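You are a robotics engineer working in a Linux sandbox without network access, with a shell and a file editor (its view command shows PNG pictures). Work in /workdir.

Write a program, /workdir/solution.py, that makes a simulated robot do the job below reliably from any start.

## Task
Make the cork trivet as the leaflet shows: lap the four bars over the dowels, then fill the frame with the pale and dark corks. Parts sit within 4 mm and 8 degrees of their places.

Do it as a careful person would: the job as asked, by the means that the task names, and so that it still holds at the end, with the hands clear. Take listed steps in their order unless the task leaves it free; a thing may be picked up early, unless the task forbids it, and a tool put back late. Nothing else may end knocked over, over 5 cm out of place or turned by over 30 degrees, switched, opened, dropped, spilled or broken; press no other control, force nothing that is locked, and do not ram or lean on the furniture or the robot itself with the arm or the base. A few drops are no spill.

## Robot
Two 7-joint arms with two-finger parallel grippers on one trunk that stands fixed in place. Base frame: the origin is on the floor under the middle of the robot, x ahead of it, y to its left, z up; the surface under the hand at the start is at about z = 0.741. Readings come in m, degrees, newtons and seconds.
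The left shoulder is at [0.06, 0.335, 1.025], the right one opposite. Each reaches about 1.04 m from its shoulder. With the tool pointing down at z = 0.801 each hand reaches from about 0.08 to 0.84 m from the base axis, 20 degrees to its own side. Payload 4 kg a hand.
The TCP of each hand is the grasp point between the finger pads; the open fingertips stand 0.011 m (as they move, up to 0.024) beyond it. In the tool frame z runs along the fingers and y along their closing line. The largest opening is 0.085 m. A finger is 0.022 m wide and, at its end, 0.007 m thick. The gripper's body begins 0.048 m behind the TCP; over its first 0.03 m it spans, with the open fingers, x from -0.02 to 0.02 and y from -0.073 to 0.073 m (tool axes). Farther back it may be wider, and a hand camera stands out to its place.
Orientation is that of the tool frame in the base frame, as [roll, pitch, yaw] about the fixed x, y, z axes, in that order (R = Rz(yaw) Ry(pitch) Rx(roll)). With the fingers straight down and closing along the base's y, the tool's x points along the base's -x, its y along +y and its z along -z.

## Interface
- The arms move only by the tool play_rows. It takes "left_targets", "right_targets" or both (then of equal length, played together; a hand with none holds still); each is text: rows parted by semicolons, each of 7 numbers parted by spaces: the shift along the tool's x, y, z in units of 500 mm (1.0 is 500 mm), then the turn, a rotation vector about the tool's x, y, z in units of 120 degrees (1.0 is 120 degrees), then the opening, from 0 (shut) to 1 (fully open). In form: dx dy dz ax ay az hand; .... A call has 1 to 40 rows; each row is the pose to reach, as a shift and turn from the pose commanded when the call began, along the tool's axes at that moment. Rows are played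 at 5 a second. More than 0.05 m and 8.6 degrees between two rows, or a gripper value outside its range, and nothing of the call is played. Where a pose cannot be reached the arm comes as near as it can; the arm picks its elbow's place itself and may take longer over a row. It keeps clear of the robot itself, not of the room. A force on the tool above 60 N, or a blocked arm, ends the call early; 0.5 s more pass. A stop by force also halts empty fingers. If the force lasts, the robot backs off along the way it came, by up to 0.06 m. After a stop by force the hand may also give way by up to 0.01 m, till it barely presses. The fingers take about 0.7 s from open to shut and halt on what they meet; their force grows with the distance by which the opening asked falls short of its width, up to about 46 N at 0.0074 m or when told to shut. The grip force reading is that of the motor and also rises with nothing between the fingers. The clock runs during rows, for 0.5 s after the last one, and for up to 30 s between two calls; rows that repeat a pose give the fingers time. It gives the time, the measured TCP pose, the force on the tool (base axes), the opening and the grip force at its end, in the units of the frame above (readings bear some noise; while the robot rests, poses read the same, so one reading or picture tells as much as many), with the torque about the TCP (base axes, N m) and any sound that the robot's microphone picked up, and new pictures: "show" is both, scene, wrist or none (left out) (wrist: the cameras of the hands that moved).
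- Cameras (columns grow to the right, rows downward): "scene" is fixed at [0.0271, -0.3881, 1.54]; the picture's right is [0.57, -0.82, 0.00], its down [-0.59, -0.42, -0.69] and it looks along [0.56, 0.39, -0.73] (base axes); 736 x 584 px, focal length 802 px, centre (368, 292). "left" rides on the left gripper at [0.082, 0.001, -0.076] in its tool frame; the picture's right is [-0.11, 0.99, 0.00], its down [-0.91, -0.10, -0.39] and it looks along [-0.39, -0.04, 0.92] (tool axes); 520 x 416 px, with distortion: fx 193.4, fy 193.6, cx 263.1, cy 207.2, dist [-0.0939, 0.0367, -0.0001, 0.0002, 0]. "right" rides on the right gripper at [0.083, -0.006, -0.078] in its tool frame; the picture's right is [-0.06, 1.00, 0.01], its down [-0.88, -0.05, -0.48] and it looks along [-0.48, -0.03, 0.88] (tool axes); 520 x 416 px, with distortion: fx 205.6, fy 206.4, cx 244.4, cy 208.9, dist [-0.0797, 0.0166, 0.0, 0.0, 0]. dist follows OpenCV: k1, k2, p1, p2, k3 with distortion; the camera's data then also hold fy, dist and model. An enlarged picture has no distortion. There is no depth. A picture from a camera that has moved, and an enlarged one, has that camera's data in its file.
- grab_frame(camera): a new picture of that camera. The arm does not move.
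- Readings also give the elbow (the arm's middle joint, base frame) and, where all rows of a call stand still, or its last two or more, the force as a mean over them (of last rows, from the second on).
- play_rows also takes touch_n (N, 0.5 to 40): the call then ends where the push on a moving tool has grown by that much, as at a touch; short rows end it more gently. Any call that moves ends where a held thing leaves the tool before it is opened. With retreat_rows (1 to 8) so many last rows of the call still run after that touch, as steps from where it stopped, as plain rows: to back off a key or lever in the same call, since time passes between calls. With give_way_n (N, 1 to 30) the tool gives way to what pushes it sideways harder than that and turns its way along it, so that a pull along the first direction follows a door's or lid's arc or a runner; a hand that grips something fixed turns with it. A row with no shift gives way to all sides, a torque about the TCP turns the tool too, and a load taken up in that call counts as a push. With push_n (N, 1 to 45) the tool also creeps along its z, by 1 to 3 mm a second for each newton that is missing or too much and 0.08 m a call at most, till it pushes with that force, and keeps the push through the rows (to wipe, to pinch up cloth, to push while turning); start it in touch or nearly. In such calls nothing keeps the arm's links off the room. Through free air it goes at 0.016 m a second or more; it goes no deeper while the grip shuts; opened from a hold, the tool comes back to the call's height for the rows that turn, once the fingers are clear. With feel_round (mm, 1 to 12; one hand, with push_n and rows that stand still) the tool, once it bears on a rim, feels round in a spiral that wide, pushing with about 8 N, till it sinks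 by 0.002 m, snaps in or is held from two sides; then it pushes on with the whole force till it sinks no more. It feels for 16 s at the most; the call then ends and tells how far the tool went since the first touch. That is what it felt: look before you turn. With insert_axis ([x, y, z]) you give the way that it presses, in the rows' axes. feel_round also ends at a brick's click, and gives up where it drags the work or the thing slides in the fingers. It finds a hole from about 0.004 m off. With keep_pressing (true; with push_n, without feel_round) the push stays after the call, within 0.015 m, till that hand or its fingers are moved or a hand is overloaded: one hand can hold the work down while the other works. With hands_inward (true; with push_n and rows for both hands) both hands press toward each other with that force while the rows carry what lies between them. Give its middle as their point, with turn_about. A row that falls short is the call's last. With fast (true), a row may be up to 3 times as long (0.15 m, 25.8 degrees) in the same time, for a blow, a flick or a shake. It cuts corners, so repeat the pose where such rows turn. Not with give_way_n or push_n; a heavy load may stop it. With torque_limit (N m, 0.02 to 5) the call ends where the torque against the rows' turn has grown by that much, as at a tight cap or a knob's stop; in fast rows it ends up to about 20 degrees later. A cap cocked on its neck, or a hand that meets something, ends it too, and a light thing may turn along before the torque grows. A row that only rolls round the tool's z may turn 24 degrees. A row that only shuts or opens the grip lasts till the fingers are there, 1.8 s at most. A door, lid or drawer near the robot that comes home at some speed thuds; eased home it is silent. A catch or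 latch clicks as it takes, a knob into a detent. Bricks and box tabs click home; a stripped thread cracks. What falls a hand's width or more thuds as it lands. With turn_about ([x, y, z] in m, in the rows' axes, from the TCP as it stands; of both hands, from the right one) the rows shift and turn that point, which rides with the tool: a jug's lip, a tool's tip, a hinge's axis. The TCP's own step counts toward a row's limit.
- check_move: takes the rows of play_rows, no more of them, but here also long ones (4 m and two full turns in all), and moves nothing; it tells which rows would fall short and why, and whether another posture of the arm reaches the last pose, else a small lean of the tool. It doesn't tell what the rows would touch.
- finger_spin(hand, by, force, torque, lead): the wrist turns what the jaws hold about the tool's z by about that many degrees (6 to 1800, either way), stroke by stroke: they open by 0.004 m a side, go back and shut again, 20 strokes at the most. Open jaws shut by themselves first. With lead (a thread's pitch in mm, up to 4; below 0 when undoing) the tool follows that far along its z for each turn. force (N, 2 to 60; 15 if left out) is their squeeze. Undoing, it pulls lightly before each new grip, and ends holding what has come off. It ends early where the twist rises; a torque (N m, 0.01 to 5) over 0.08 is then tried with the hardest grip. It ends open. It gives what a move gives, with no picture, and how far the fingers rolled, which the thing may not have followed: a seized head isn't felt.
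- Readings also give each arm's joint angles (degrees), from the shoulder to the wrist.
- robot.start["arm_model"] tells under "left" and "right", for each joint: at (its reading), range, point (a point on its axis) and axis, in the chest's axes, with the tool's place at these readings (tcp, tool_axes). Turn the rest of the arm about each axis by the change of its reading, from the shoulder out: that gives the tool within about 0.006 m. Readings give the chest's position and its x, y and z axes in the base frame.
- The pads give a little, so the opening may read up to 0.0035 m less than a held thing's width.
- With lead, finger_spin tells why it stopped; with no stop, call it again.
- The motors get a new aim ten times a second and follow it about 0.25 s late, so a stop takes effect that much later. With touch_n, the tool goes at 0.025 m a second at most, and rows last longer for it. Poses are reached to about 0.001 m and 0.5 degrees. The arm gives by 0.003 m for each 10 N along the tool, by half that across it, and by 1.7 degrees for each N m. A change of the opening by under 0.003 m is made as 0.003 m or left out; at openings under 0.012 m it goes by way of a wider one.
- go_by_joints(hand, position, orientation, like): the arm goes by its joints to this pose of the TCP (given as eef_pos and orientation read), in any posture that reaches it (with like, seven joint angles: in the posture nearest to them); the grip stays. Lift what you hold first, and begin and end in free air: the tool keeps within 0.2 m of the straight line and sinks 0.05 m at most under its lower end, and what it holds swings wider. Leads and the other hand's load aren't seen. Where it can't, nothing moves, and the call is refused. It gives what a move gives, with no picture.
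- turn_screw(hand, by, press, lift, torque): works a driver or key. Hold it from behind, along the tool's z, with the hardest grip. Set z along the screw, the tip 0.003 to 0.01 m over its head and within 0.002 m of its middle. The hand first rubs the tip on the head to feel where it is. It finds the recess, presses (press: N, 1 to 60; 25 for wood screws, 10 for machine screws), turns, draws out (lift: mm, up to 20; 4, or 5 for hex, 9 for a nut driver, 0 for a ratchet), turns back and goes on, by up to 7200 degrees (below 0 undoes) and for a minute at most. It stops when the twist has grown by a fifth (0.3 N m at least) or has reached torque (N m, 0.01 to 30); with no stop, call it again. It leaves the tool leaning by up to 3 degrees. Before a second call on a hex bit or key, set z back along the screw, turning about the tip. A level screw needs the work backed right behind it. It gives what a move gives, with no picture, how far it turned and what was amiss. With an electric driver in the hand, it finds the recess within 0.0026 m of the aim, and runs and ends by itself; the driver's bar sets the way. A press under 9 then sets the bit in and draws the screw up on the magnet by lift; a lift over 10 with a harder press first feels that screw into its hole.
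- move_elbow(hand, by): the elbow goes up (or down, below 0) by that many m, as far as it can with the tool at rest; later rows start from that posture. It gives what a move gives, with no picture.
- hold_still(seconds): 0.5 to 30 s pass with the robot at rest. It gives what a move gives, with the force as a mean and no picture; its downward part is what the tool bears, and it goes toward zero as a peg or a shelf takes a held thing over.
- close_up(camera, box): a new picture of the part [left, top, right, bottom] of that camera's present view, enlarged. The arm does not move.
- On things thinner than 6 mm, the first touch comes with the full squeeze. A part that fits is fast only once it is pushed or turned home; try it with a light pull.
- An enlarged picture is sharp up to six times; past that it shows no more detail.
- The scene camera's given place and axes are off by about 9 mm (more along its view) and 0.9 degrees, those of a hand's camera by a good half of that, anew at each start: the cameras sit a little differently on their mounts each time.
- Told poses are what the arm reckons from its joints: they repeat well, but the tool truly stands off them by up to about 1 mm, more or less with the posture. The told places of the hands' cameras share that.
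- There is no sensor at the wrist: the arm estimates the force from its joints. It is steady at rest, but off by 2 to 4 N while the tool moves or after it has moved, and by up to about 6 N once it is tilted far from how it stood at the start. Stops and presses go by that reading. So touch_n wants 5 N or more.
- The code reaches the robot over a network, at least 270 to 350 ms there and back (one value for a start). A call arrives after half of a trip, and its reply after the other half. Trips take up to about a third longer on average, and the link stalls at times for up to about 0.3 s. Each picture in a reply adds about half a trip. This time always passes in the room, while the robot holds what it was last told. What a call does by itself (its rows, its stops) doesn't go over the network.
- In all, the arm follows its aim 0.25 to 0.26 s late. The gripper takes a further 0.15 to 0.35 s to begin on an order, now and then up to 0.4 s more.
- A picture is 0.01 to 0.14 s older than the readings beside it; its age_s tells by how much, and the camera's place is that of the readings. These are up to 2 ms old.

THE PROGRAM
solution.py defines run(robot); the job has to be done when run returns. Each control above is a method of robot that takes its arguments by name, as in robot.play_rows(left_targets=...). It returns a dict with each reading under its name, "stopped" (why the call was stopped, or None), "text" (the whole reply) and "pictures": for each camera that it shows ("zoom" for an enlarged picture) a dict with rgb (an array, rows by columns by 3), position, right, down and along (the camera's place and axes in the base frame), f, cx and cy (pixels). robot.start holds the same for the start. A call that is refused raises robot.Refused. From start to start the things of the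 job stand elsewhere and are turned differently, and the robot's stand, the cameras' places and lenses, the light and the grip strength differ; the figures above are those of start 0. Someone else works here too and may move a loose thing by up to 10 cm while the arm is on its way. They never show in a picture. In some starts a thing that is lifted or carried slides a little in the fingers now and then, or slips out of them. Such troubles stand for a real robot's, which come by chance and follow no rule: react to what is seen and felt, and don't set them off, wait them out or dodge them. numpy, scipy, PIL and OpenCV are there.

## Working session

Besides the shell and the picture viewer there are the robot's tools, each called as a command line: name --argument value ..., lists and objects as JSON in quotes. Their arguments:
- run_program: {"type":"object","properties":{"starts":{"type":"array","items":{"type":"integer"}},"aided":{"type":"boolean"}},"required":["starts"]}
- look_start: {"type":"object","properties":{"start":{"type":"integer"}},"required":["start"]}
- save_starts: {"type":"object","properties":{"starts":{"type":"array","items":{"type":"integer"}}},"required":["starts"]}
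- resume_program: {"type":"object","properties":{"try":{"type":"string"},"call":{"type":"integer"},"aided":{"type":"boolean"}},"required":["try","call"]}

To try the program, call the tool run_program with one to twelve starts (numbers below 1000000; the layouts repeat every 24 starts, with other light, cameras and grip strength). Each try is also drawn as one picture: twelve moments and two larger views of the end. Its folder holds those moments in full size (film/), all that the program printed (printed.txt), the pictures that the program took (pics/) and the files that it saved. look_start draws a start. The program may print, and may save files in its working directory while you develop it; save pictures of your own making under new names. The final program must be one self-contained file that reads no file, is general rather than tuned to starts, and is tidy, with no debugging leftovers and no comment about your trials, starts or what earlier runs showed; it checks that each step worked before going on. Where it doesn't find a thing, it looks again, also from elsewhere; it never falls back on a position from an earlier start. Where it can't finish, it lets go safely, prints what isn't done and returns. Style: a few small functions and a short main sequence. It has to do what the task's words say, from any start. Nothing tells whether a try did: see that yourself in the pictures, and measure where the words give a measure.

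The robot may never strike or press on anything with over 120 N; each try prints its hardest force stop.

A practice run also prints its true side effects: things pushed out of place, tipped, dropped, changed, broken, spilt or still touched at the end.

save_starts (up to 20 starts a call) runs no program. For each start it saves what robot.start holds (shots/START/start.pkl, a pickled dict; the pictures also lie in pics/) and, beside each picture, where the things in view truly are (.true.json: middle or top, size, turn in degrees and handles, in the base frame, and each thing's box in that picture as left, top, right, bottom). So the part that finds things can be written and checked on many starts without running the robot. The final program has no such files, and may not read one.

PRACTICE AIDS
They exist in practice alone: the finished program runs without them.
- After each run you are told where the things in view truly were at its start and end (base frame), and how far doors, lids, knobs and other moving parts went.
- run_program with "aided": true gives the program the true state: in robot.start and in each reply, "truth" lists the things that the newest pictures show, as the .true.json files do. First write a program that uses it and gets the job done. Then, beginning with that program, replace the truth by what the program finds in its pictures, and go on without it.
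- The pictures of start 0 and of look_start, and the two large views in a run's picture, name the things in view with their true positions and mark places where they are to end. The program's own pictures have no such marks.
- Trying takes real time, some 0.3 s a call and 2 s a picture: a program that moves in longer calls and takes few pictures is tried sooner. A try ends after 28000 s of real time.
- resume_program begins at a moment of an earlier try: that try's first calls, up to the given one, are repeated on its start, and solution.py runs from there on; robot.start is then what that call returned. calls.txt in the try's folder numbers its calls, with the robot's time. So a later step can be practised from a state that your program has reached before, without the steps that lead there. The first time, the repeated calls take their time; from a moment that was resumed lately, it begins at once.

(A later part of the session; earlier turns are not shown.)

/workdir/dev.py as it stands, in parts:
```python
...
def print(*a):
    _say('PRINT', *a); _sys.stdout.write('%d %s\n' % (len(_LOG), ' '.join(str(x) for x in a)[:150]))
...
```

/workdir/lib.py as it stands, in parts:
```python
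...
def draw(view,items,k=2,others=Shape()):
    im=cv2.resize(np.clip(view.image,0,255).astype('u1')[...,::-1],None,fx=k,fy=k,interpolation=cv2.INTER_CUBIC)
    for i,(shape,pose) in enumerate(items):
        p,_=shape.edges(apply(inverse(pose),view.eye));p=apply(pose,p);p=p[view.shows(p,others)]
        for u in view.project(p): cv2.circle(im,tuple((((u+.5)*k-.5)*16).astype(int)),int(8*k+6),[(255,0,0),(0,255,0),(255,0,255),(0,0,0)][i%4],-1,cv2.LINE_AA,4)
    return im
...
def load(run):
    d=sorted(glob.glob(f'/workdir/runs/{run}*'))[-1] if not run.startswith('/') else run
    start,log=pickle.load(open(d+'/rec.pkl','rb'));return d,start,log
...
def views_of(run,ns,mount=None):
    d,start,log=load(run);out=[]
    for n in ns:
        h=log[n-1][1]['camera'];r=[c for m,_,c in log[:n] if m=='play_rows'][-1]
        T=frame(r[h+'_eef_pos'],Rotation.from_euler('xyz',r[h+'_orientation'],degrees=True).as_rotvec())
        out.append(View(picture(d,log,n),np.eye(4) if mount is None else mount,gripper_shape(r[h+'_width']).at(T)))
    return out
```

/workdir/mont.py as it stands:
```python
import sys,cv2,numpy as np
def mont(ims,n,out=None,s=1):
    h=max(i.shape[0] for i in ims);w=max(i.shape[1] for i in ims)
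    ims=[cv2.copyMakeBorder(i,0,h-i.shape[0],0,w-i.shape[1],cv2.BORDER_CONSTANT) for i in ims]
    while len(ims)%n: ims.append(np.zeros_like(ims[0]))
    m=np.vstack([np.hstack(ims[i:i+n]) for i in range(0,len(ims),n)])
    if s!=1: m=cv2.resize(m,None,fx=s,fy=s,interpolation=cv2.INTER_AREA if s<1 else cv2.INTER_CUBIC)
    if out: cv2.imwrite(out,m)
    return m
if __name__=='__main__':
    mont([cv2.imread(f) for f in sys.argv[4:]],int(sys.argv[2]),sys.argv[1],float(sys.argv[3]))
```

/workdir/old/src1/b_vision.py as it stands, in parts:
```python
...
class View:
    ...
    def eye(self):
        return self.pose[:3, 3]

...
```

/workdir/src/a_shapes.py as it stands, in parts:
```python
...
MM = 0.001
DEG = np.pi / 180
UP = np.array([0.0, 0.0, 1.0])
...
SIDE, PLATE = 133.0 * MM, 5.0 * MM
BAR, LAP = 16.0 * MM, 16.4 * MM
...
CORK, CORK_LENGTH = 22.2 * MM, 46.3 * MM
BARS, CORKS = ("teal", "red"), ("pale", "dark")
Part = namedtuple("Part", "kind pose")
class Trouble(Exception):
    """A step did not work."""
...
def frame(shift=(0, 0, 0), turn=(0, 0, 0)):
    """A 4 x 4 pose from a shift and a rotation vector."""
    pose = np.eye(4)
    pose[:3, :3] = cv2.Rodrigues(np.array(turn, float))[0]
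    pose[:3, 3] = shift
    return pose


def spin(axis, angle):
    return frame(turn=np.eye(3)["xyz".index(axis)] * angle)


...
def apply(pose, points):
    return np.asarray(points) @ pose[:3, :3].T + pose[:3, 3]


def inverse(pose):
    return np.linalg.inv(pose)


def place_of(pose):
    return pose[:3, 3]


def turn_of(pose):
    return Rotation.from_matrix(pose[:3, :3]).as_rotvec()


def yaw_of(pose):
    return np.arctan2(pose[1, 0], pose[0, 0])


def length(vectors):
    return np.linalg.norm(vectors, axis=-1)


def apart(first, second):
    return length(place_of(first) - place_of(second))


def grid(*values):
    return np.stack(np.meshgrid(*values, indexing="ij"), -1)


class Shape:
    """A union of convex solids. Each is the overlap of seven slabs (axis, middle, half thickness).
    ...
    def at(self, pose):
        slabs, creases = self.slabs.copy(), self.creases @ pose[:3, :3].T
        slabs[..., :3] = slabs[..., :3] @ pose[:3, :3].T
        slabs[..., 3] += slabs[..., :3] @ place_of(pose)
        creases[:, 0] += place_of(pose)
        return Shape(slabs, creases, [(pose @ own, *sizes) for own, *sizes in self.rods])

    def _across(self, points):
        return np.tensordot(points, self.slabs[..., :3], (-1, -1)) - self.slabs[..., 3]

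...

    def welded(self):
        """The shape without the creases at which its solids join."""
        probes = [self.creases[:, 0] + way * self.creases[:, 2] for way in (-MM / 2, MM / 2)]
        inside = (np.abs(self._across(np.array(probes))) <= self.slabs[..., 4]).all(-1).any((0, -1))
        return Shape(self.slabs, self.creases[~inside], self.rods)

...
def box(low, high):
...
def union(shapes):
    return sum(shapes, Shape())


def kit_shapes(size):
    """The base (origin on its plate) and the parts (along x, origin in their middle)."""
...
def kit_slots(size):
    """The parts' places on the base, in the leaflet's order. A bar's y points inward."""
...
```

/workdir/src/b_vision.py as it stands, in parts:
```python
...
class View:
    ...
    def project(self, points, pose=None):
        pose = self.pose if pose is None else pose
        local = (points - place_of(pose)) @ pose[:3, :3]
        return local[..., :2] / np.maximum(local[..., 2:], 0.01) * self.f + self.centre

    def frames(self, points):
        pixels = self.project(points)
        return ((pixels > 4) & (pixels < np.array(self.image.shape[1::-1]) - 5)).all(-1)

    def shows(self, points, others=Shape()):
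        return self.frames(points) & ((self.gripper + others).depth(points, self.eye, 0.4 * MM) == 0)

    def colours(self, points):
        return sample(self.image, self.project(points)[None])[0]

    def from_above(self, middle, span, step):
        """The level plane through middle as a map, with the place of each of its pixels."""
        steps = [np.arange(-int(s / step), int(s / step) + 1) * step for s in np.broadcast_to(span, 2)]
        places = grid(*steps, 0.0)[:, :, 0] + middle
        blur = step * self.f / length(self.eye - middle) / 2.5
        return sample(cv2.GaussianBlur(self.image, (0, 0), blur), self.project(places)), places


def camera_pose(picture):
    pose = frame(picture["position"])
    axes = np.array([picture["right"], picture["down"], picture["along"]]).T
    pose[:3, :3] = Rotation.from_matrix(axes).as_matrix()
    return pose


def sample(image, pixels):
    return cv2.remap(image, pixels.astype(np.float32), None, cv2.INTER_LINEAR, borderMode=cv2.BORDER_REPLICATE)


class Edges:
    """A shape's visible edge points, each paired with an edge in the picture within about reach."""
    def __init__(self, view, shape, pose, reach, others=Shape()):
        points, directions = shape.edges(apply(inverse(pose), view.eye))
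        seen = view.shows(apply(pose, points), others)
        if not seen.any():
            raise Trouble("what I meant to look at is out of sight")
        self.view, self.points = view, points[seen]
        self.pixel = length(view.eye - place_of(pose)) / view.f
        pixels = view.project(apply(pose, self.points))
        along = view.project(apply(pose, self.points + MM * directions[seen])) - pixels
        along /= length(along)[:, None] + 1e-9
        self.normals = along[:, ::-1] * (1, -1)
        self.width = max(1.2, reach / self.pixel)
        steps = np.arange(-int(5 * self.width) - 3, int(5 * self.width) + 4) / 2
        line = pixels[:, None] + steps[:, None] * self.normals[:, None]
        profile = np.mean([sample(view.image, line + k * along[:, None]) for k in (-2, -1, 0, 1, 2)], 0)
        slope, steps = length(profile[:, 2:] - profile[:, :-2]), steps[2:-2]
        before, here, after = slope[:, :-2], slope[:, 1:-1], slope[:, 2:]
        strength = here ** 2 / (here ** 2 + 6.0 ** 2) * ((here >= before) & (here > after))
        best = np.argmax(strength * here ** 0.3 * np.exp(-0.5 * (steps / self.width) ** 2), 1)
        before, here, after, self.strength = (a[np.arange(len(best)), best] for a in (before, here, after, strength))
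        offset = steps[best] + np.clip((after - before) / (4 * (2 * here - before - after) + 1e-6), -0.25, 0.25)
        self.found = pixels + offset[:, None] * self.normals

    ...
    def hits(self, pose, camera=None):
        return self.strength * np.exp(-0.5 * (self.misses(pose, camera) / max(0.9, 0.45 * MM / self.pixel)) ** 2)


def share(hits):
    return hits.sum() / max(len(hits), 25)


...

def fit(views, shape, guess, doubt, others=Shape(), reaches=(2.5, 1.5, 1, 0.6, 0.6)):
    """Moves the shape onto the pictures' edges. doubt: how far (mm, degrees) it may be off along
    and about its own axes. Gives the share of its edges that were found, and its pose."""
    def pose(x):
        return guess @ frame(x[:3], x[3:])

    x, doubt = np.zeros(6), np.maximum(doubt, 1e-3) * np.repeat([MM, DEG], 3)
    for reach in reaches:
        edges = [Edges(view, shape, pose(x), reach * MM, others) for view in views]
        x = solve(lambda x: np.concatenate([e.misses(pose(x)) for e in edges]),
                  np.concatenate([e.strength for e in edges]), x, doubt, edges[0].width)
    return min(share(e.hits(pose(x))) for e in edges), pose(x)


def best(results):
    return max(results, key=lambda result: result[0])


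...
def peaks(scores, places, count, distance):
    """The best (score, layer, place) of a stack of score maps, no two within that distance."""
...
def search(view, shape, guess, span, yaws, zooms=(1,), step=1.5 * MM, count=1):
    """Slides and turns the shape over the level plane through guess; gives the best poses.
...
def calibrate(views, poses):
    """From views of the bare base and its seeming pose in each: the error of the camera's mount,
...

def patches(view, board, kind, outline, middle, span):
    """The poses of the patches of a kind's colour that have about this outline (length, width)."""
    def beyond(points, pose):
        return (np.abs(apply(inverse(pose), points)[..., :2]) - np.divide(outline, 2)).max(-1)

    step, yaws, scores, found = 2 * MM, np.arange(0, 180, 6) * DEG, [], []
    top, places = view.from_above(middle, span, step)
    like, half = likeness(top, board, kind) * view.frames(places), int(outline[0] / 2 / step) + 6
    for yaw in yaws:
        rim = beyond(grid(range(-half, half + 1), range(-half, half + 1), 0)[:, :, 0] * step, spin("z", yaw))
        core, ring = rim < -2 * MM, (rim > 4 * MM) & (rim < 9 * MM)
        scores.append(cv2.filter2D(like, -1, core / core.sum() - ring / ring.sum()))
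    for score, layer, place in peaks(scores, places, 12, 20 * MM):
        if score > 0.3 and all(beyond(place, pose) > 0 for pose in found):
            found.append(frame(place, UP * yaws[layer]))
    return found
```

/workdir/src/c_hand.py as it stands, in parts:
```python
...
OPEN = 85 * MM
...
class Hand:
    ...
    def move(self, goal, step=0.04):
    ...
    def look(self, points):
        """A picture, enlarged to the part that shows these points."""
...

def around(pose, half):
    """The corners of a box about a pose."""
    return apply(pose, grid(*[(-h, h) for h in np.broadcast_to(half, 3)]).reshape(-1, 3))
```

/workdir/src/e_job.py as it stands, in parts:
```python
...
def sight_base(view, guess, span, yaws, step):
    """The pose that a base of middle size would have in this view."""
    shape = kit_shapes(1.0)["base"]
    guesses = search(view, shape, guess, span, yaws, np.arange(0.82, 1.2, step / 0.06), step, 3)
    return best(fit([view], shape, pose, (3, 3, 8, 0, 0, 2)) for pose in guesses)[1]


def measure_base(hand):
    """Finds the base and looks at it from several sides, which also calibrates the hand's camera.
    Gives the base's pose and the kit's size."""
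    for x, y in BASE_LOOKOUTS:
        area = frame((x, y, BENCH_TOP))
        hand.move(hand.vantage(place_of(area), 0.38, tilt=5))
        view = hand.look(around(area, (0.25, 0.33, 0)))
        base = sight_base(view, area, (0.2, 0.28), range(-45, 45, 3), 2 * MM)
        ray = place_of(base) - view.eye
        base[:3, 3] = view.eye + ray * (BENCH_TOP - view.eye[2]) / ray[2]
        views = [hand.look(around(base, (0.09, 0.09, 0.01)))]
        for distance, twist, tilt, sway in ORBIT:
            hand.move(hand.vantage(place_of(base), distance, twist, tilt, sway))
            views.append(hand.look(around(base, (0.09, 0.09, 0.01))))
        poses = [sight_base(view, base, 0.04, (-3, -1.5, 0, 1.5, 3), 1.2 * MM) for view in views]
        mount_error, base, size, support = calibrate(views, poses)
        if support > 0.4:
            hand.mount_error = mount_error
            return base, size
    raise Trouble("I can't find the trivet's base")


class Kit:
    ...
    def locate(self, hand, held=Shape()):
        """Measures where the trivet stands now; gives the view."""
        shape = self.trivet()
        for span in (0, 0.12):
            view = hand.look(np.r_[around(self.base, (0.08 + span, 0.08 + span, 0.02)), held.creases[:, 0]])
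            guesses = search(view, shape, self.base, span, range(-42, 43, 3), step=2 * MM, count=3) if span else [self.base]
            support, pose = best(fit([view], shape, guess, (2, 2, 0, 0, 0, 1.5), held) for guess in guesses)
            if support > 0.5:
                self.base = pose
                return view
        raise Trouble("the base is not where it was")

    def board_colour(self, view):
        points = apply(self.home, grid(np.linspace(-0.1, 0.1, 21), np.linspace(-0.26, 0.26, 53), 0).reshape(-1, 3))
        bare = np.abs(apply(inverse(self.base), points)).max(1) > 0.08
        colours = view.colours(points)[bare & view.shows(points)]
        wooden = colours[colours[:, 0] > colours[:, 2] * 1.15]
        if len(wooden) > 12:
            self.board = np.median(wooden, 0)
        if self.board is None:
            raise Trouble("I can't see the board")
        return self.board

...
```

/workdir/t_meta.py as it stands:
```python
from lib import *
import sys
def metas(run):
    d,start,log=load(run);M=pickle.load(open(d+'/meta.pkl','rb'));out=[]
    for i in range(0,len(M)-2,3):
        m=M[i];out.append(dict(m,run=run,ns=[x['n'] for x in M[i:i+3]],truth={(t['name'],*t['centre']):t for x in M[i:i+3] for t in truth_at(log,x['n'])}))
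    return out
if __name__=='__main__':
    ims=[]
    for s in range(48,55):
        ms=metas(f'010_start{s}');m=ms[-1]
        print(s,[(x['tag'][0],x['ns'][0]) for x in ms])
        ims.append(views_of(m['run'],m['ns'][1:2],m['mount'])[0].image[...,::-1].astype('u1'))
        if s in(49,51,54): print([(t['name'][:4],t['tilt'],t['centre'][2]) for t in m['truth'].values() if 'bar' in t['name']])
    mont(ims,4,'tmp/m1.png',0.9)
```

```bash
cd /workdir && cat > t_settle.py <<'EOF'
from lib import *
import sys
for d in sorted(sum((glob.glob(f'/workdir/runs/{a}*') for a in sys.argv[1:]),[])):
    _,start,log=load(d)
    class R: pass
    R.start=start;H={n:Hand(R,n) for n in('left','right')};o=[]
    for n,(m,k,c) in enumerate(log,1):
        if m=='play_rows':
            for h in H.values(): h.reading=c
        if m=='close_up':
            h=H[k['camera']];D=inverse(h.pose@h.camera)@camera_pose(c['pictures']['zoom']);e=length(place_of(D))*1e3,length(turn_of(D))/DEG
            if e[0]>.4 or e[1]>.15: o.append('%d:%.1f/%.2f'%(n,*e))
    print(d[-11:],o)
_,s,log=load('009_start30')
print([(n,t['centre'],t['yaw']) for n,(m,k,c) in enumerate(log[:18],1) for t in c.get('truth') or [] if t['name']=='trivet base' and m=='close_up'])
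print([(c['time_s'],k['right_targets'].count(';')+1,c['right_joint angles']) for m,k,c in log[1:14] if m=='play_rows']);print(log[2][2].keys(),log[2][2]['pictures'])
EOF
python t_settle.py 009 010
```

```text
009_start25 ['10:0.3/0.15', '22:0.5/0.03', '26:0.5/0.07', '32:0.6/0.04', '38:0.6/0.05', '40:0.6/0.08', '42:0.5/0.04', '46:0.4/0.06', '50:0.5/0.10', '56:0.5/0.02', '58:0.4/0.04', '60:0.7/0.07', '68:0.7/0.06', '76:0.4/0.04', '78:0.5/0.02', '92:0.5/0.07', '100:0.6/0.06', '103:0.7/0.14', '111:0.4/0.03', '120:0.5/0.11', '135:0.4/0.10', '137:0.5/0.13', '139:0.2/0.15', '143:0.5/0.08', '157:0.7/0.03', '166:0.5/0.10', '174:0.4/0.04', '185:0.5/0.09', '208:0.4/0.15', '215:0.4/0.11', '219:0.7/0.04', '225:0.2/0.16', '236:0.5/0.11', '244:0.4/0.13', '249:0.6/0.15']
009_start26 ['8:0.5/0.11', '24:0.4/0.14', '32:0.4/0.12', '48:0.6/0.08', '56:0.6/0.04', '58:0.5/0.07', '84:0.5/0.06', '86:0.9/0.13', '94:0.4/0.11', '103:0.5/0.04', '105:0.7/0.10', '111:0.5/0.04', '130:0.4/0.03', '135:0.4/0.07', '152:0.6/0.05', '156:0.6/0.09', '162:0.5/0.08', '173:0.6/0.12', '179:0.5/0.06', '190:0.5/0.09', '198:0.6/0.14', '220:0.5/0.08', '237:0.5/0.10']
009_start27 ['3:0.6/0.06', '4:0.7/0.05', '6:0.4/0.05', '8:0.4/0.03', '10:0.4/0.09', '12:0.3/0.15', '14:0.5/0.16', '17:0.4/0.10', '18:0.5/0.10', '20:0.5/0.06', '24:0.7/0.08', '26:0.3/0.16', '28:0.6/0.05', '32:0.6/0.08', '40:0.4/0.09', '47:0.6/0.12', '49:0.4/0.10', '54:1.0/0.11', '64:0.4/0.05', '74:0.5/0.15', '76:0.8/0.16', '81:0.5/0.06', '83:0.4/0.09', '88:0.5/0.09', '90:0.9/0.09', '101:0.6/0.09', '109:0.5/0.16', '111:0.4/0.15', '115:0.5/0.09', '118:0.6/0.11', '134:0.8/0.15', '136:0.6/0.09', '138:0.5/0.10', '146:1.3/0.06', '152:0.4/0.10', '156:0.4/0.09', '162:0.4/0.13', '164:0.6/0.15', '173:0.5/0.12', '183:0.4/0.06', '192:1.0/0.11', '198:0.5/0.03', '200:0.9/0.06',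 '207:0.6/0.04', '209:0.4/0.08', '215:0.5/0.04', '222:0.7/0.15', '224:0.9/0.06', '226:0.4/0.05', '234:0.8/0.06', '241:0.5/0.09', '249:0.6/0.18', '258:0.6/0.08', '260:0.4/0.06', '266:0.8/0.18', '268:0.4/0.20', '273:0.3/0.18', '277:0.6/0.12', '283:0.3/0.16', '285:0.7/0.15', '300:0.5/0.18', '302:0.4/0.13', '307:0.5/0.12']
009_start28 ['6:0.7/0.12', '12:0.3/0.21', '14:0.4/0.20', '20:0.5/0.07', '26:0.3/0.16', '28:0.1/0.19', '32:0.4/0.21', '38:0.2/0.21', '40:0.4/0.21', '42:0.3/0.17', '46:0.4/0.15', '48:0.8/0.06', '50:0.4/0.21', '56:0.5/0.20', '58:0.4/0.20', '60:0.1/0.23', '64:0.6/0.22', '68:0.3/0.17', '74:0.3/0.16', '76:0.5/0.06', '82:0.4/0.05', '84:0.5/0.08', '86:0.3/0.17', '92:0.4/0.03', '103:0.5/0.02', '113:0.4/0.10', '120:0.7/0.05', '130:0.5/0.07', '137:0.4/0.08', '147:0.6/0.12', '152:0.5/0.04', '154:0.7/0.08', '156:0.6/0.04', '169:0.6/0.08', '171:0.5/0.08', '173:0.4/0.08', '179:0.3/0.23', '181:0.5/0.23', '186:0.3/0.25', '190:0.4/0.08', '196:0.5/0.24', '198:0.3/0.17', '203:0.1/0.18', '213:0.3/0.20', '214:0.3/0.19', '216:0.3/0.20', '217:0.3/0.20', '222:0.5/0.19', '226:0.5/0.09', '232:0.1/0.18', '234:0.5/0.22', '239:0.4/0.20']
009_start29 ['3:0.5/0.10', '4:0.5/0.09', '17:0.6/0.04', '18:0.7/0.04', '20:0.5/0.06', '33:0.4/0.08', '41:0.5/0.12', '47:0.8/0.11', '66:0.5/0.09', '78:0.6/0.10', '86:0.7/0.10', '94:0.6/0.11', '96:0.4/0.05', '102:0.6/0.05', '105:0.5/0.11', '113:0.5/0.04', '122:0.5/0.07', '130:0.4/0.11', '132:0.6/0.12', '137:0.6/0.12', '139:0.5/0.07', '141:0.6/0.09', '147:0.6/0.07', '149:0.4/0.04', '154:0.5/0.11', '158:0.6/0.05', '188:0.4/0.09', '192:0.4/0.12', '200:0.4/0.09', '207:0.5/0.03', '209:0.6/0.11', '215:0.6/0.07', '226:0.8/0.11']
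009_start30 ['14:0.5/0.10', '26:0.5/0.10', '46:0.5/0.09', '50:0.4/0.10', '56:0.4/0.06', '58:0.5/0.12', '82:0.5/0.04', '84:0.4/0.05', '102:0.5/0.07', '119:0.4/0.04', '126:0.5/0.05', '136:0.6/0.07', '143:0.6/0.09', '145:0.4/0.08', '153:0.8/0.03', '160:0.4/0.06', '162:0.7/0.08', '175:0.5/0.03', '177:0.5/0.05', '187:0.5/0.09', '196:0.4/0.06', '204:0.5/0.09', '213:0.5/0.06', '219:0.4/0.08', '230:0.4/0.11']
009_start31 ['3:0.6/0.02', '4:0.7/0.02', '10:0.5/0.10', '14:0.5/0.23', '20:0.6/0.07', '24:0.2/0.16', '32:0.3/0.17', '38:0.6/0.12', '40:0.3/0.19', '42:0.6/0.11', '47:0.1/0.16', '49:0.5/0.12', '55:0.5/0.03', '67:0.1/0.17', '71:0.4/0.15', '81:1.7/0.15', '89:0.4/0.07', '99:0.7/0.26', '101:0.5/0.20', '103:0.4/0.17', '107:0.1/0.23', '118:0.7/0.05', '127:0.6/0.14', '152:0.4/0.06', '156:0.5/0.05', '169:0.6/0.06', '171:0.5/0.10', '175:0.4/0.08', '198:0.3/0.18', '205:0.1/0.21', '223:0.3/0.19', '225:0.5/0.04', '233:0.7/0.52', '235:0.5/0.14', '236:0.6/0.14', '251:0.1/0.16', '258:0.4/0.15']
009_start32 ['3:0.7/0.05', '4:0.5/0.04', '6:0.6/0.06', '8:0.5/0.07', '14:0.9/0.05', '17:0.6/0.03', '18:0.5/0.04', '22:0.1/0.17', '28:0.5/0.08', '40:0.6/0.05', '42:0.4/0.12', '50:0.5/0.13', '60:0.5/0.08', '74:0.5/0.08', '82:0.6/0.09', '84:0.5/0.08', '94:0.4/0.13', '96:0.4/0.08', '103:0.6/0.04', '105:0.6/0.06', '111:0.6/0.05', '113:0.7/0.05', '118:0.8/0.04', '122:0.8/0.02', '128:0.5/0.07', '130:0.6/0.04', '135:0.5/0.03', '137:0.6/0.06', '139:0.6/0.07', '145:0.4/0.09', '147:0.5/0.08', '152:0.7/0.07', '156:0.5/0.09', '164:0.6/0.05', '169:0.5/0.07', '173:0.7/0.06', '188:0.4/0.07', '190:0.7/0.05', '196:0.4/0.11', '198:0.9/0.10', '203:0.7/0.09', '205:0.4/0.05', '207:0.7/0.09', '213:0.6/0.05', '224:0.5/0.06', '230:0.5/0.07', '232:0.4/0.02', '237:0.4/0.07']
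010_start48 ['3:0.8/0.05', '4:0.8/0.05', '8:0.6/0.04', '10:0.5/0.09', '12:0.5/0.20', '14:0.4/0.23', '17:0.5/0.16', '18:0.5/0.16', '20:0.7/0.12', '24:0.5/0.15', '26:0.5/0.13', '28:0.6/0.13', '30:0.8/0.10', '38:0.3/0.19', '40:0.4/0.22', '42:0.3/0.20', '46:0.4/0.16', '50:0.3/0.18', '58:0.4/0.18', '60:0.3/0.16', '64:0.3/0.23', '68:0.3/0.18', '74:0.5/0.07', '76:0.5/0.06', '84:0.6/0.06', '86:0.6/0.13', '92:0.5/0.03', '96:0.5/0.02', '100:0.6/0.06', '105:0.8/0.06', '107:0.6/0.06', '109:0.5/0.11', '117:0.5/0.11', '119:0.5/0.05', '130:0.5/0.09', '132:0.5/0.09', '134:0.4/0.10', '143:0.4/0.10', '145:0.5/0.07', '147:0.5/0.04', '149:0.5/0.04', '162:0.6/0.05', '164:0.6/0.03', '166:0.4/0.07', '179:0.5/0.04', '181:0.7/0.08', '183:0.4/0.11', '191:0.3/0.20', '193:0.4/0.18', '198:0.5/0.19', '199:0.6/0.19', '203:0.9/0.13', '205:0.7/0.06', '222:1.0/0.04', '226:0.4/0.04', '237:0.4/0.05', '239:0.6/0.03', '241:1.8/0.47']
010_start49 ['14:0.6/0.13', '17:0.4/0.10', '22:0.4/0.06', '26:0.6/0.07', '28:0.5/0.15', '30:0.4/0.13', '32:0.2/0.17', '41:0.6/0.04', '43:1.4/0.05', '60:0.6/0.04', '62:0.8/0.08', '66:0.6/0.08', '75:0.5/0.05', '77:0.6/0.07', '79:0.6/0.10']
010_start50 ['3:0.5/0.11', '4:0.5/0.11', '8:0.6/0.13', '12:0.4/0.20', '17:0.7/0.13', '18:0.6/0.12', '20:0.5/0.09', '22:0.7/0.11', '24:0.8/0.09', '26:0.5/0.12', '28:0.8/0.11', '30:0.6/0.03', '38:0.9/0.10', '40:0.5/0.16', '42:0.8/0.08', '46:0.4/0.08', '48:0.5/0.12', '52:0.4/0.09', '54:0.8/0.08', '60:0.6/0.14', '62:0.7/0.13', '64:0.7/0.15', '70:0.4/0.03', '72:0.6/0.09', '78:0.7/0.11', '80:0.6/0.03', '82:0.5/0.02', '86:0.5/0.06', '88:0.6/0.11', '90:0.5/0.10', '98:0.6/0.10', '100:0.4/0.09', '104:0.5/0.07', '111:0.6/0.10', '123:0.4/0.09', '130:0.4/0.06', '132:0.8/0.13', '147:0.6/0.06', '153:0.4/0.05', '155:0.6/0.11', '166:0.7/0.13', '172:0.5/0.11', '181:0.4/0.05',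 '183:0.5/0.07', '185:0.4/0.11', '187:0.5/0.06', '189:0.5/0.06', '195:0.5/0.09', '197:0.5/0.14', '204:0.4/0.08', '208:0.6/0.02', '210:0.5/0.08', '212:0.6/0.09', '223:0.5/0.14', '225:0.9/0.07', '227:0.5/0.02', '229:0.6/0.10', '240:0.6/0.09', '242:1.2/0.03', '257:0.8/0.11', '259:0.4/0.11']
010_start51 ['6:0.4/0.06', '14:0.4/0.06', '17:0.5/0.07', '18:0.5/0.07', '26:0.7/0.04', '32:0.5/0.04', '45:0.5/0.04', '47:0.5/0.14', '58:1.1/0.06', '62:0.4/0.04', '66:0.5/0.02', '75:0.6/0.15', '77:0.7/0.04', '79:0.5/0.10', '83:0.5/0.07', '92:0.6/0.13', '94:0.4/0.04']
010_start52 ['17:0.7/0.08', '18:0.6/0.08', '20:0.5/0.10', '26:0.9/0.16', '28:0.4/0.07', '32:0.7/0.09', '38:0.5/0.11', '46:0.5/0.13', '50:0.5/0.11', '64:0.5/0.04', '66:0.5/0.09', '72:0.5/0.13', '79:0.7/0.07', '90:0.6/0.07', '94:0.5/0.04', '107:0.4/0.10', '124:0.5/0.09', '145:0.6/0.10']
010_start53 ['3:0.5/0.04', '4:0.5/0.04', '6:0.7/0.11', '17:0.8/0.16', '18:0.9/0.16', '20:0.7/0.18', '24:0.8/0.08', '26:0.7/0.06', '28:0.5/0.05', '30:0.6/0.05', '39:0.5/0.10', '41:0.4/0.07', '47:0.4/0.08', '50:1.0/0.20', '58:0.8/0.13', '60:0.7/0.09', '62:0.6/0.07', '66:0.4/0.11', '68:0.5/0.11', '70:0.5/0.10', '76:0.6/0.15', '78:0.6/0.08', '80:0.5/0.03', '84:0.6/0.12', '86:0.5/0.11', '88:0.7/0.09', '94:0.4/0.11', '96:0.5/0.10', '98:0.5/0.09', '102:0.6/0.07', '105:0.8/0.07', '111:0.5/0.12', '119:0.5/0.04', '121:0.3/0.18', '128:0.5/0.07', '136:0.4/0.07', '149:0.4/0.07', '153:0.6/0.08', '162:0.7/0.10', '164:0.4/0.09', '181:0.6/0.02', '195:0.4/0.05', '204:0.6/0.07', '206:0.5/0.05', '221:0.6/0.05', '225:0.7/0.14', '238:0.4/0.04', '244:1.3/0.09']
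010_start54 ['3:0.7/0.07', '4:0.8/0.07', '6:0.5/0.06', '20:0.4/0.08', '26:0.5/0.10', '43:0.4/0.10', '51:0.4/0.14', '61:0.5/0.13', '72:0.5/0.10', '87:0.4/0.03', '91:0.5/0.07', '94:0.5/0.05', '107:0.5/0.07', '111:0.6/0.08', '122:0.5/0.13', '143:0.4/0.04', '145:0.5/0.04']
[(3, [0.586, 0.082, 0.754], -97.0), (4, [0.586, 0.082, 0.754], -97.0), (6, [0.586, 0.082, 0.754], -97.0), (8, [0.586, 0.082, 0.754], -97.0), (10, [0.586, 0.082, 0.754], -97.0), (12, [0.586, 0.082, 0.754], -97.0), (14, [0.586, 0.082, 0.754], -97.0), (17, [0.586, 0.082, 0.754], -97.0), (18, [0.586, 0.082, 0.754], -97.0)]
[(4.7, 8, [9.7, 42.9, -43.7, 52.5, 31.0, 80.6, 136.9]), (10.9, 7, [27.2, 64.8, -37.4, 29.9, 33.8, 87.7, 135.0]), (13.4, 6, [36.9, 46.9, -26.3, 71.7, 50.2, 61.1, 102.5]), (16.6, 10, [13.6, 39.1, -29.2, 90.7, 29.7, 34.9, 74.4]), (19.9, 10, [10.6, 60.0, -29.4, 47.9, 5.4, 79.8, 56.9]), (22.8, 8, [39.7, 52.5, -12.5, 56.4, 25.6, 75.8, 30.0])]
dict_keys(['stopped', 'text', '0.98 times; it has an f, cx and cy of its own', 'truth', 'pictures']) {'zoom': {'position': array([ 0.53, -0.04,  1.11]), 'right': array([0.04, 0.98, 0.2 ]), 'down': array([ 0.79, -0.16,  0.6 ]), 'along': array([ 0.61,  0.14, -0.78]), 'f': 201.5, 'cx': 275.0, 'cy': 223.3, 'age_s': 0.081, 'rgb': None}}
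```

```bash
cd /workdir && python - <<'EOF'
s=open('src/b_vision.py').read()
def rep(a,b):
    global s
    assert s.count(a)==1,a
    s=s.replace(a,b)
rep('''        return sample(self.image, self.project(points)[None])[0]
''','''        return sample(self.image, self.project(points))
''')
rep('''        steps = [np.arange(-int(s / step), int(s / step) + 1) * step for s in np.broadcast_to(span, 2)]
        places = grid(*steps, 0.0)[:, :, 0] + middle
        blur = step * self.f / length(self.eye - middle) / 2.5
''','''        places, blur = level_map(middle, span, step), step * self.f / length(self.eye - middle) / 2.5
''')
rep('''def sample(image''','''def level_map(middle, span, step):
    steps = [np.arange(-int(s / step), int(s / step) + 1) * step for s in np.broadcast_to(span, 2)]
    return grid(*steps, 0.0)[:, :, 0] + middle


def sample(image''')
rep('''        seen = view.shows(apply(pose, points), others)
        if not seen.any():
            raise Trouble("what I meant to look at is out of sight")
        self.view, self.points = view, points[seen]
''','''        seen = view.shows(apply(pose, points), others)
        used = seen if seen.any() else [0]
        self.view, self.points = view, points[used]
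''')
rep("directions[seen])) - pixels","directions[used])) - pixels")
rep("((here >= before) & (here > after))","((here >= before) & (here > after) & seen.any())")
rep('''

def share(hits)''','''
    def lighter_inside(self, pose):
        outward = self.found - self.view.project(place_of(pose))
        step = 1.5 * self.normals * np.sign((outward * self.normals).sum(1, keepdims=True))
        inside, outside = sample(self.view.image, np.array([self.found - step, self.found + step])).sum(-1)
        return inside > outside


def share(hits)''')
rep("others=Shape(), reaches=(2.5, 1.5, 1, 0.6, 0.6)):","others=Shape()):")
rep("for reach in reaches:","for reach in (3, 2, 1.5, 1, 0.6, 0.6):")
rep("return min(share(e.hits(pose(x))) for e in edges), pose(x)","return np.mean([share(e.hits(pose(x))) for e in edges]), pose(x)")
rep('''def best(results):
    return max(results, key=lambda result: result[0])
''','''def best_fit(views, shape, guesses, doubt, others=Shape(), enough=1):
    """The best fit from several guesses, or the first that is good enough."""
    fits = []
    for guess in guesses:
        fits.append(fit(views, shape, guess, doubt, others))
        if fits[-1][0] > enough:
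            break
    return max(fits, key=lambda result: result[0])
''')
a=s.index('def patches(')
s=s[:a]+'''def patches(likeness_at, outline, middle, span):
    """The poses of the patches of a colour that have about this outline (length, width)."""
    def beyond(points, pose):
        return (np.abs(apply(inverse(pose), points)[..., :2]) - np.divide(outline, 2)).max(-1)

    step, layers, scores = 2 * MM, [], []
    places = level_map(middle, span, step)
    maps = {height: likeness_at(places + UP * height) for height in np.arange(-7, 36, 7) * MM}
    for yaw in np.arange(0, 180, 4) * DEG:
        rim = beyond(level_map(0, outline[0] / 2 + 10 * MM, step), spin("z", yaw))
        core, ring = rim < 0, (rim > 2 * MM) & (rim < 7 * MM)
        for height, like in maps.items():
            scores.append(cv2.filter2D(like, -1, core / core.sum() - ring / ring.sum()))
            layers.append(frame(UP * height, UP * yaw))
    return [frame(place) @ layers[layer] for score, layer, place in peaks(scores, places, 10, 18 * MM) if score > 0.25]
'''
open('src/b_vision.py','w').write(s)
EOF
git mv -k src/e_job.py src/f_job.py 2>/dev/null; [ -f src/e_job.py ] && mv src/e_job.py old/v1/e_job_cur.py; cat > src/e_kit.py <<'EOF'


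# ---------------------------------------------------------------- finding the base and the parts

BENCH_TOP = 0.75
BASE_LOOKOUTS = ((0.63, 0.0), (0.65, 0.12), (0.55, -0.1))
# Views as (distance, twist, tilt, sway).
ORBIT = ((0.23, 0, 0, 0), (0.23, 0, 15, 20), (0.23, 50, 22, 0), (0.23, 95, 0, -20), (0.21, 95, 0, 15))
SURVEY = ((0.25, 0, 0, -17), (0.25, 0, 22, 0), (0.25, 0, 0, 17))


def sight_base(view, guess, span, yaws, step):
    """The pose that a base of middle size would have in this view."""
    shape = kit_shapes(1.0)["base"]
    guesses = search(view, shape, guess, span, yaws, np.arange(0.82, 1.2, step / 0.06), step)
    return best_fit([view], shape, guesses, (3, 3, 8, 0, 0, 2))[1]


def measure_base(hand):
    """Finds the base and looks at it from several sides, which also calibrates the hand's camera.
    Gives the base's pose and the kit's size."""
    for x, y in BASE_LOOKOUTS:
        area = frame((x, y, BENCH_TOP))
        hand.move(hand.vantage(place_of(area), 0.38, tilt=5))
        view = hand.look(around(area, (0.25, 0.33, 0)))
        base = sight_base(view, area, (0.2, 0.28), range(-45, 45, 3), 2 * MM)
        ray = place_of(base) - view.eye
        base[:3, 3] = view.eye + ray * (BENCH_TOP - view.eye[2]) / ray[2]
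        views = [hand.look(around(base, (0.09, 0.09, 0.01)))] + hand.look_round(base, 0.09, ORBIT)
        poses = [sight_base(view, base, 0.04, (-3, -1.5, 0, 1.5, 3), 1.2 * MM) for view in views]
        mount_error, base, size, support = calibrate(views, poses)
        if support > 0.4:
            hand.mount_error = mount_error
            return base, size
    raise Trouble("I can't find the trivet's base")


def near(pose, goal):
    return apart(pose, goal) < 3.5 * MM and abs(pose[:3, 0] @ goal[:3, 0]) > np.cos(6 * DEG)


def right_side_up(part):
    return part.kind in CORKS or part.pose[2, 2] > abs(part.pose[2, 1])


class Kit:
    """What is known of the trivet and its parts, and the looks that keep it up to date."""

    def __init__(self, home, size):
        self.home, self.base, self.size = home, home, size
        self.shapes, self.slots = kit_shapes(size), kit_slots(size)
        self.seated, self.loose, self.views, self.board = {}, [], [], None
        board = box((-0.16, -0.32, -0.1), (0.16, 0.32, -PLATE * size))
        mat = box((-0.6, -0.8, -0.1), (0.6, 0.8, -PLATE * size - 7 * MM))
        leaflet = box((0.18, -0.3, -0.1), (0.3, 0.3, 0.3))
        self.room = Shape((board + mat + leaflet).at(home).slabs)

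    def vacant(self):
        return [index for index in range(len(self.slots)) if index not in self.seated]

    def shape_of(self, parts):
        return union(self.shapes[part.kind].at(part.pose) for part in parts)

    def trivet(self):
        return self.shapes["base"] + self.shape_of(self.seated.values())

    def things(self, without=None):
        return self.trivet().at(self.base) + self.shape_of(part for part in self.loose if part is not without)

    def outline(self, kind):
        return np.multiply((SIDE, BAR) if kind in BARS else (CORK_LENGTH, CORK), self.size)

    def locate(self, hand, held=Shape()):
        """Measures where the trivet stands now, searching for it if it has moved; gives the view."""
        shape = self.trivet()
        for span in (0, 0.12):
            view = hand.look(np.r_[around(self.base, (0.08 + span, 0.08 + span, 0.02)), held.creases[:, 0]])
            guesses = search(view, shape, self.base, span, range(-42, 43, 3)) if span else [self.base]
            support, pose = best_fit([view], shape, guesses, (2, 2, 0, 0, 0, 1.5), held + self.shape_of(self.loose))
            if support > 0.5:
                self.base = pose
                return view
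        raise Trouble("the base is not where it was")

    @functools.lru_cache(8)
    def board_colour(self, view):
        points = apply(self.home, level_map(0, (0.1, 0.26), 0.01))
        bare = np.abs(apply(inverse(self.base), points)).max(-1) > 0.08
        colours = view.colours(points)[bare & view.shows(points)]
        wooden = colours[colours[:, 0] > colours[:, 2] * 1.15]
        if len(wooden) > 12:
            self.board = np.median(wooden, 0)
        if self.board is None:
            raise Trouble("I can't see the board")
        return self.board

    def likeness(self, views, kind, points):
        """How much (0 to 1) the views show this kind's colour at each point."""
        return np.mean([likeness(view.colours(points), self.board_colour(view), kind) * view.frames(points)
                        for view in views], 0)

    def looks_right(self, views, part):
        """Whether the part has its kind's colour. An empty place in the frame has nearly a pale cork's
        colour and outline, but is darker than its rim."""
        middle = apply(part.pose, level_map(0, self.outline(part.kind) * (0.3, 0.15), 2 * MM))
        if self.likeness(views, part.kind, middle).mean() < 0.3:
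            return False
        edges = [Edges(view, self.shapes[part.kind], part.pose, 0.6 * MM, self.trivet().at(self.base)) for view in views]
        return part.kind != "pale" or np.mean([share(e.hits(part.pose) * e.lighter_inside(part.pose)) for e in edges]) > 0.4

    def pin(self, kind, guess, pitches):
        """The (support, part) that best fits the survey's views near a guess, on whichever face it lies."""
        shape, doubt, others = self.shapes[kind], (3, 3, 3, 4 * (kind in BARS), 5, 4), self.things()
        guesses = [guess @ spin("y", pitch * DEG) for pitch in pitches]
        support, pose = best_fit(self.views, shape, guesses, doubt, others, enough=0.7)
        if kind in BARS:
            support, pose = best_fit(self.views, shape, [pose @ spin("x", k * 90 * DEG) for k in range(4)], doubt, others)
        return support, Part(kind, pose)

    def is_new(self, kind, pose):
        axis = apply(pose, np.outer(np.linspace(-0.35, 0.35, 9), (self.outline(kind)[0], 0, 0)))
        return self.things().holds(axis).mean() < 0.3

    def note(self, support, part):
        """Enters a part that is well seen as seated or as loose."""
        if support > 0.55 and self.is_new(*part) and self.looks_right(self.views, part):
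            on_base = Part(part.kind, inverse(self.base) @ part.pose)
            for index in self.vacant():
                if self.slots[index].kind == part.kind and near(on_base.pose, self.slots[index].pose) and right_side_up(part):
                    self.seated[index] = on_base
                    return
            self.loose.append(part)

    def survey(self, hand, area):
        """Finds the parts that lie about the area's middle."""
        self.views, self.loose = hand.look_round(area, 0.15, SURVEY), []
        for kind in BARS + CORKS:
            middle = place_of(area) + UP * (self.outline(kind)[1] / 2 - PLATE * self.size)
            pitches = np.multiply((0, 1, -1, 2, -2, 3, -3), 7 if kind in BARS else 27)
            for guess in patches(functools.partial(self.likeness, self.views, kind), self.outline(kind), middle, 0.17):
                if self.is_new(kind, guess):
                    self.note(*self.pin(kind, guess, pitches))
EOF
python - <<'EOF'
s=open('/workdir/src/a_shapes.py').read()
s=s.replace('''    def welded(self):''','''    def holds(self, points):
        return (np.abs(self._across(points)) <= self.slabs[..., 4]).all(-1).any(-1)

    def welded(self):''').replace('''        probes = [self.creases[:, 0] + way * self.creases[:, 2] for way in (-MM / 2, MM / 2)]
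        inside = (np.abs(self._across(np.array(probes))) <= self.slabs[..., 4]).all(-1).any((0, -1))
        return Shape(self.slabs, self.creases[~inside], self.rods)''','''        points, step = self.creases[:, 0], self.creases[:, 2] * MM / 2
        return Shape(self.slabs, self.creases[~self.holds(points + step) & ~self.holds(points - step)], self.rods)''')
open('/workdir/src/a_shapes.py','w').write(s)
s=open('/workdir/src/c_hand.py').read()
s=s.replace('''

def around(''','''
    def look_round(self, area, half, vantages):
        """Pictures of a square area from several sides."""
        self.opening, views = OPEN, []
        for vantage in vantages:
            self.move(self.vantage(place_of(area), *vantage))
            views.append(self.look(around(area, (half, half, 0.01))))
        return views


def around(''')
open('/workdir/src/c_hand.py','w').write(s)
EOF
cat > t_survey.py <<'EOF'
from t_meta import *
import lib
from multiprocessing import Pool
def job(m):
    cv2.setNumThreads(1)
    V=views_of(m['run'],m['ns'],m['mount']);k=Kit(m['base'],m['size']);out=[];t0=time.time()
    T=[t for t in m['truth'].values() if t['name'].endswith((' cork',' bar'))]
    T=[t for i,t in enumerate(T) if all(length(np.subtract(t['centre'],u['centre']))>.005 for u in T[:i])]
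    for i in m['filled'][:-1]: k.seated[i]=k.slots[i]
    pre=set(k.seated)
    class H:
        def look_round(s,*a): return V
    S={};old=k.note
    def note(u,p): S[id(p.pose)]=u;S[tuple(place_of(p.pose).round(4))]=u;old(u,p)
    k.note=note
    k.survey(H(),frame(m['target']))
    F=[(p,False) for p in k.loose]+[(Part(p.kind,k.base@p.pose),i in pre) for i,p in k.seated.items()];used=set()
    for p,old in F:
        d,i=min(((length(t['centre']-place_of(p.pose)),i) for i,t in enumerate(T) if t['name'].startswith(p.kind)),default=(9,0));t=T[i];u=S.get(tuple(place_of(p.pose).round(4)),0)
        if d<.008: used.add(i)
        if old: continue
        tl=abs(np.arccos(p.pose[2,2].clip(-1,1))/DEG-t['tilt']) if p.kind in BARS else 0
        out.append(('ok' if d<.003 and tl<8 else 'BAD',p.kind,m['run'][-2:],m['ns'][0],round(u,2),round(d*1e3,1),round(tl),round(abs((t['yaw']-yaw_of(p.pose)/DEG+90)%180-90))))
    for i,t in enumerate(T):
        if i not in used and abs(t['centre']-m['target'])[:2].max()<.13: out.append(('MISS',t['name'][:4],m['run'][-2:],m['ns'][0],t['centre'],t['tilt']))
    cv2.imwrite(f"tmp/sv_{m['run'][-2:]}_{m['ns'][0]}.png",draw(V[1],[(k.shapes[p.kind],p.pose) for p,o in F if not o],1))
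    return out,time.time()-t0
if __name__=='__main__':
    D=[m for s in range(48,55) for m in metas(f'010_start{s}')]
    with Pool(2) as P: R=P.map(job,D)
    print('time',np.mean([t for _,t in R]),max(t for _,t in R));R=sum((o for o,_ in R),[])
    for kind in BARS+CORKS:
        a=np.array([r[4:] for r in R if r[:2]==('ok',kind)]);print(kind,len(a),np.percentile(a[:,0],(0,5,25,50,100)),np.percentile(a[:,1],(50,95,100)),a[:,2:].max(0))
    B=[r for r in R if r[0]!='ok'];print(len(B))
    for r in B[:34]: print(*r,end=' | ')
EOF
export OMP_NUM_THREADS=1 OPENBLAS_NUM_THREADS=1; time python t_survey.py
```

```text
time 6.623327787532363 11.07836103439331
teal 23 [0.61 0.73 0.78 0.82 0.91] [0.7 2.  2.3] [2. 1.]
red 17 [0.81 0.83 0.84 0.87 0.91] [0.8  1.92 2.  ] [2. 1.]
pale 49 [0.55 0.59 0.65 0.68 0.84] [1.1  2.86 2.9 ] [0. 4.]
dark 96 [0.58 0.66 0.72 0.75 0.86] [0.9  1.52 2.3 ] [0. 1.]
88
MISS pale 48 103 [0.505, -0.172, 0.759] 0 | MISS pale 48 126 [0.505, -0.172, 0.759] 0 | MISS pale 48 143 [0.505, -0.172, 0.759] 0 | MISS pale 48 143 [0.488, -0.259, 0.759] 0 | MISS pale 48 143 [0.652, -0.094, 0.765] 8 | MISS pale 48 143 [0.624, -0.09, 0.765] 15 | MISS pale 48 160 [0.608, -0.052, 0.773] 152 | MISS pale 48 160 [0.488, -0.259, 0.759] 0 | MISS pale 48 160 [0.652, -0.094, 0.765] 9 | MISS pale 48 160 [0.624, -0.09, 0.765] 15 | MISS pale 48 177 [0.608, -0.051, 0.773] 153 | MISS pale 48 177 [0.652, -0.094, 0.765] 9 | MISS pale 48 177 [0.624, -0.09, 0.765] 15 | BAD pale 48 201 0.64 6.2 0 1 | BAD dark 48 218 0.61 5.3 0 1 | MISS pale 48 218 [0.607, -0.05, 0.773] 154 | MISS dark 48 218 [0.645, -0.051, 0.765] 18 | BAD dark 48 235 0.6 3.8 0 1 | MISS pale 48 235 [0.607, -0.05, 0.773] 154 | MISS dark 48 235 [0.579, -0.097, 0.765] 25 | MISS dark 48 235 [0.645, -0.051, 0.765] 18 | BAD red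 49 41 0.67 9.8 1 0 | MISS red  49 41 [0.58, 0.224, 0.749] 0 | BAD red 49 58 0.67 8.4 1 0 | MISS red  49 58 [0.58, 0.224, 0.749] 0 | BAD red 49 75 0.68 9.1 1 0 | MISS red  49 75 [0.58, 0.224, 0.749] 0 | BAD red 50 107 0.77 4.0 4 0 | MISS pale 50 107 [0.723, -0.079, 0.749] 3 | MISS pale 50 107 [0.663, -0.08, 0.749] 3 | MISS pale 50 130 [0.723, -0.079, 0.749] 3 | MISS pale 50 130 [0.663, -0.08, 0.749] 3 | MISS pale 50 164 [0.673, 0.021, 0.755] 13 | MISS pale 50 164 [0.589, 0.075, 0.755] 7 | 
real	2m30.707s
user	4m39.227s
sys	0m4.696s
```

```bash
cd /workdir && python mont.py tmp/m1.png 3 1.15 tmp/sv_48_103.png tmp/sv_48_160.png tmp/sv_48_218.png tmp/sv_49_75.png tmp/sv_50_107.png tmp/sv_50_164.png
```

```text
(no output)
```

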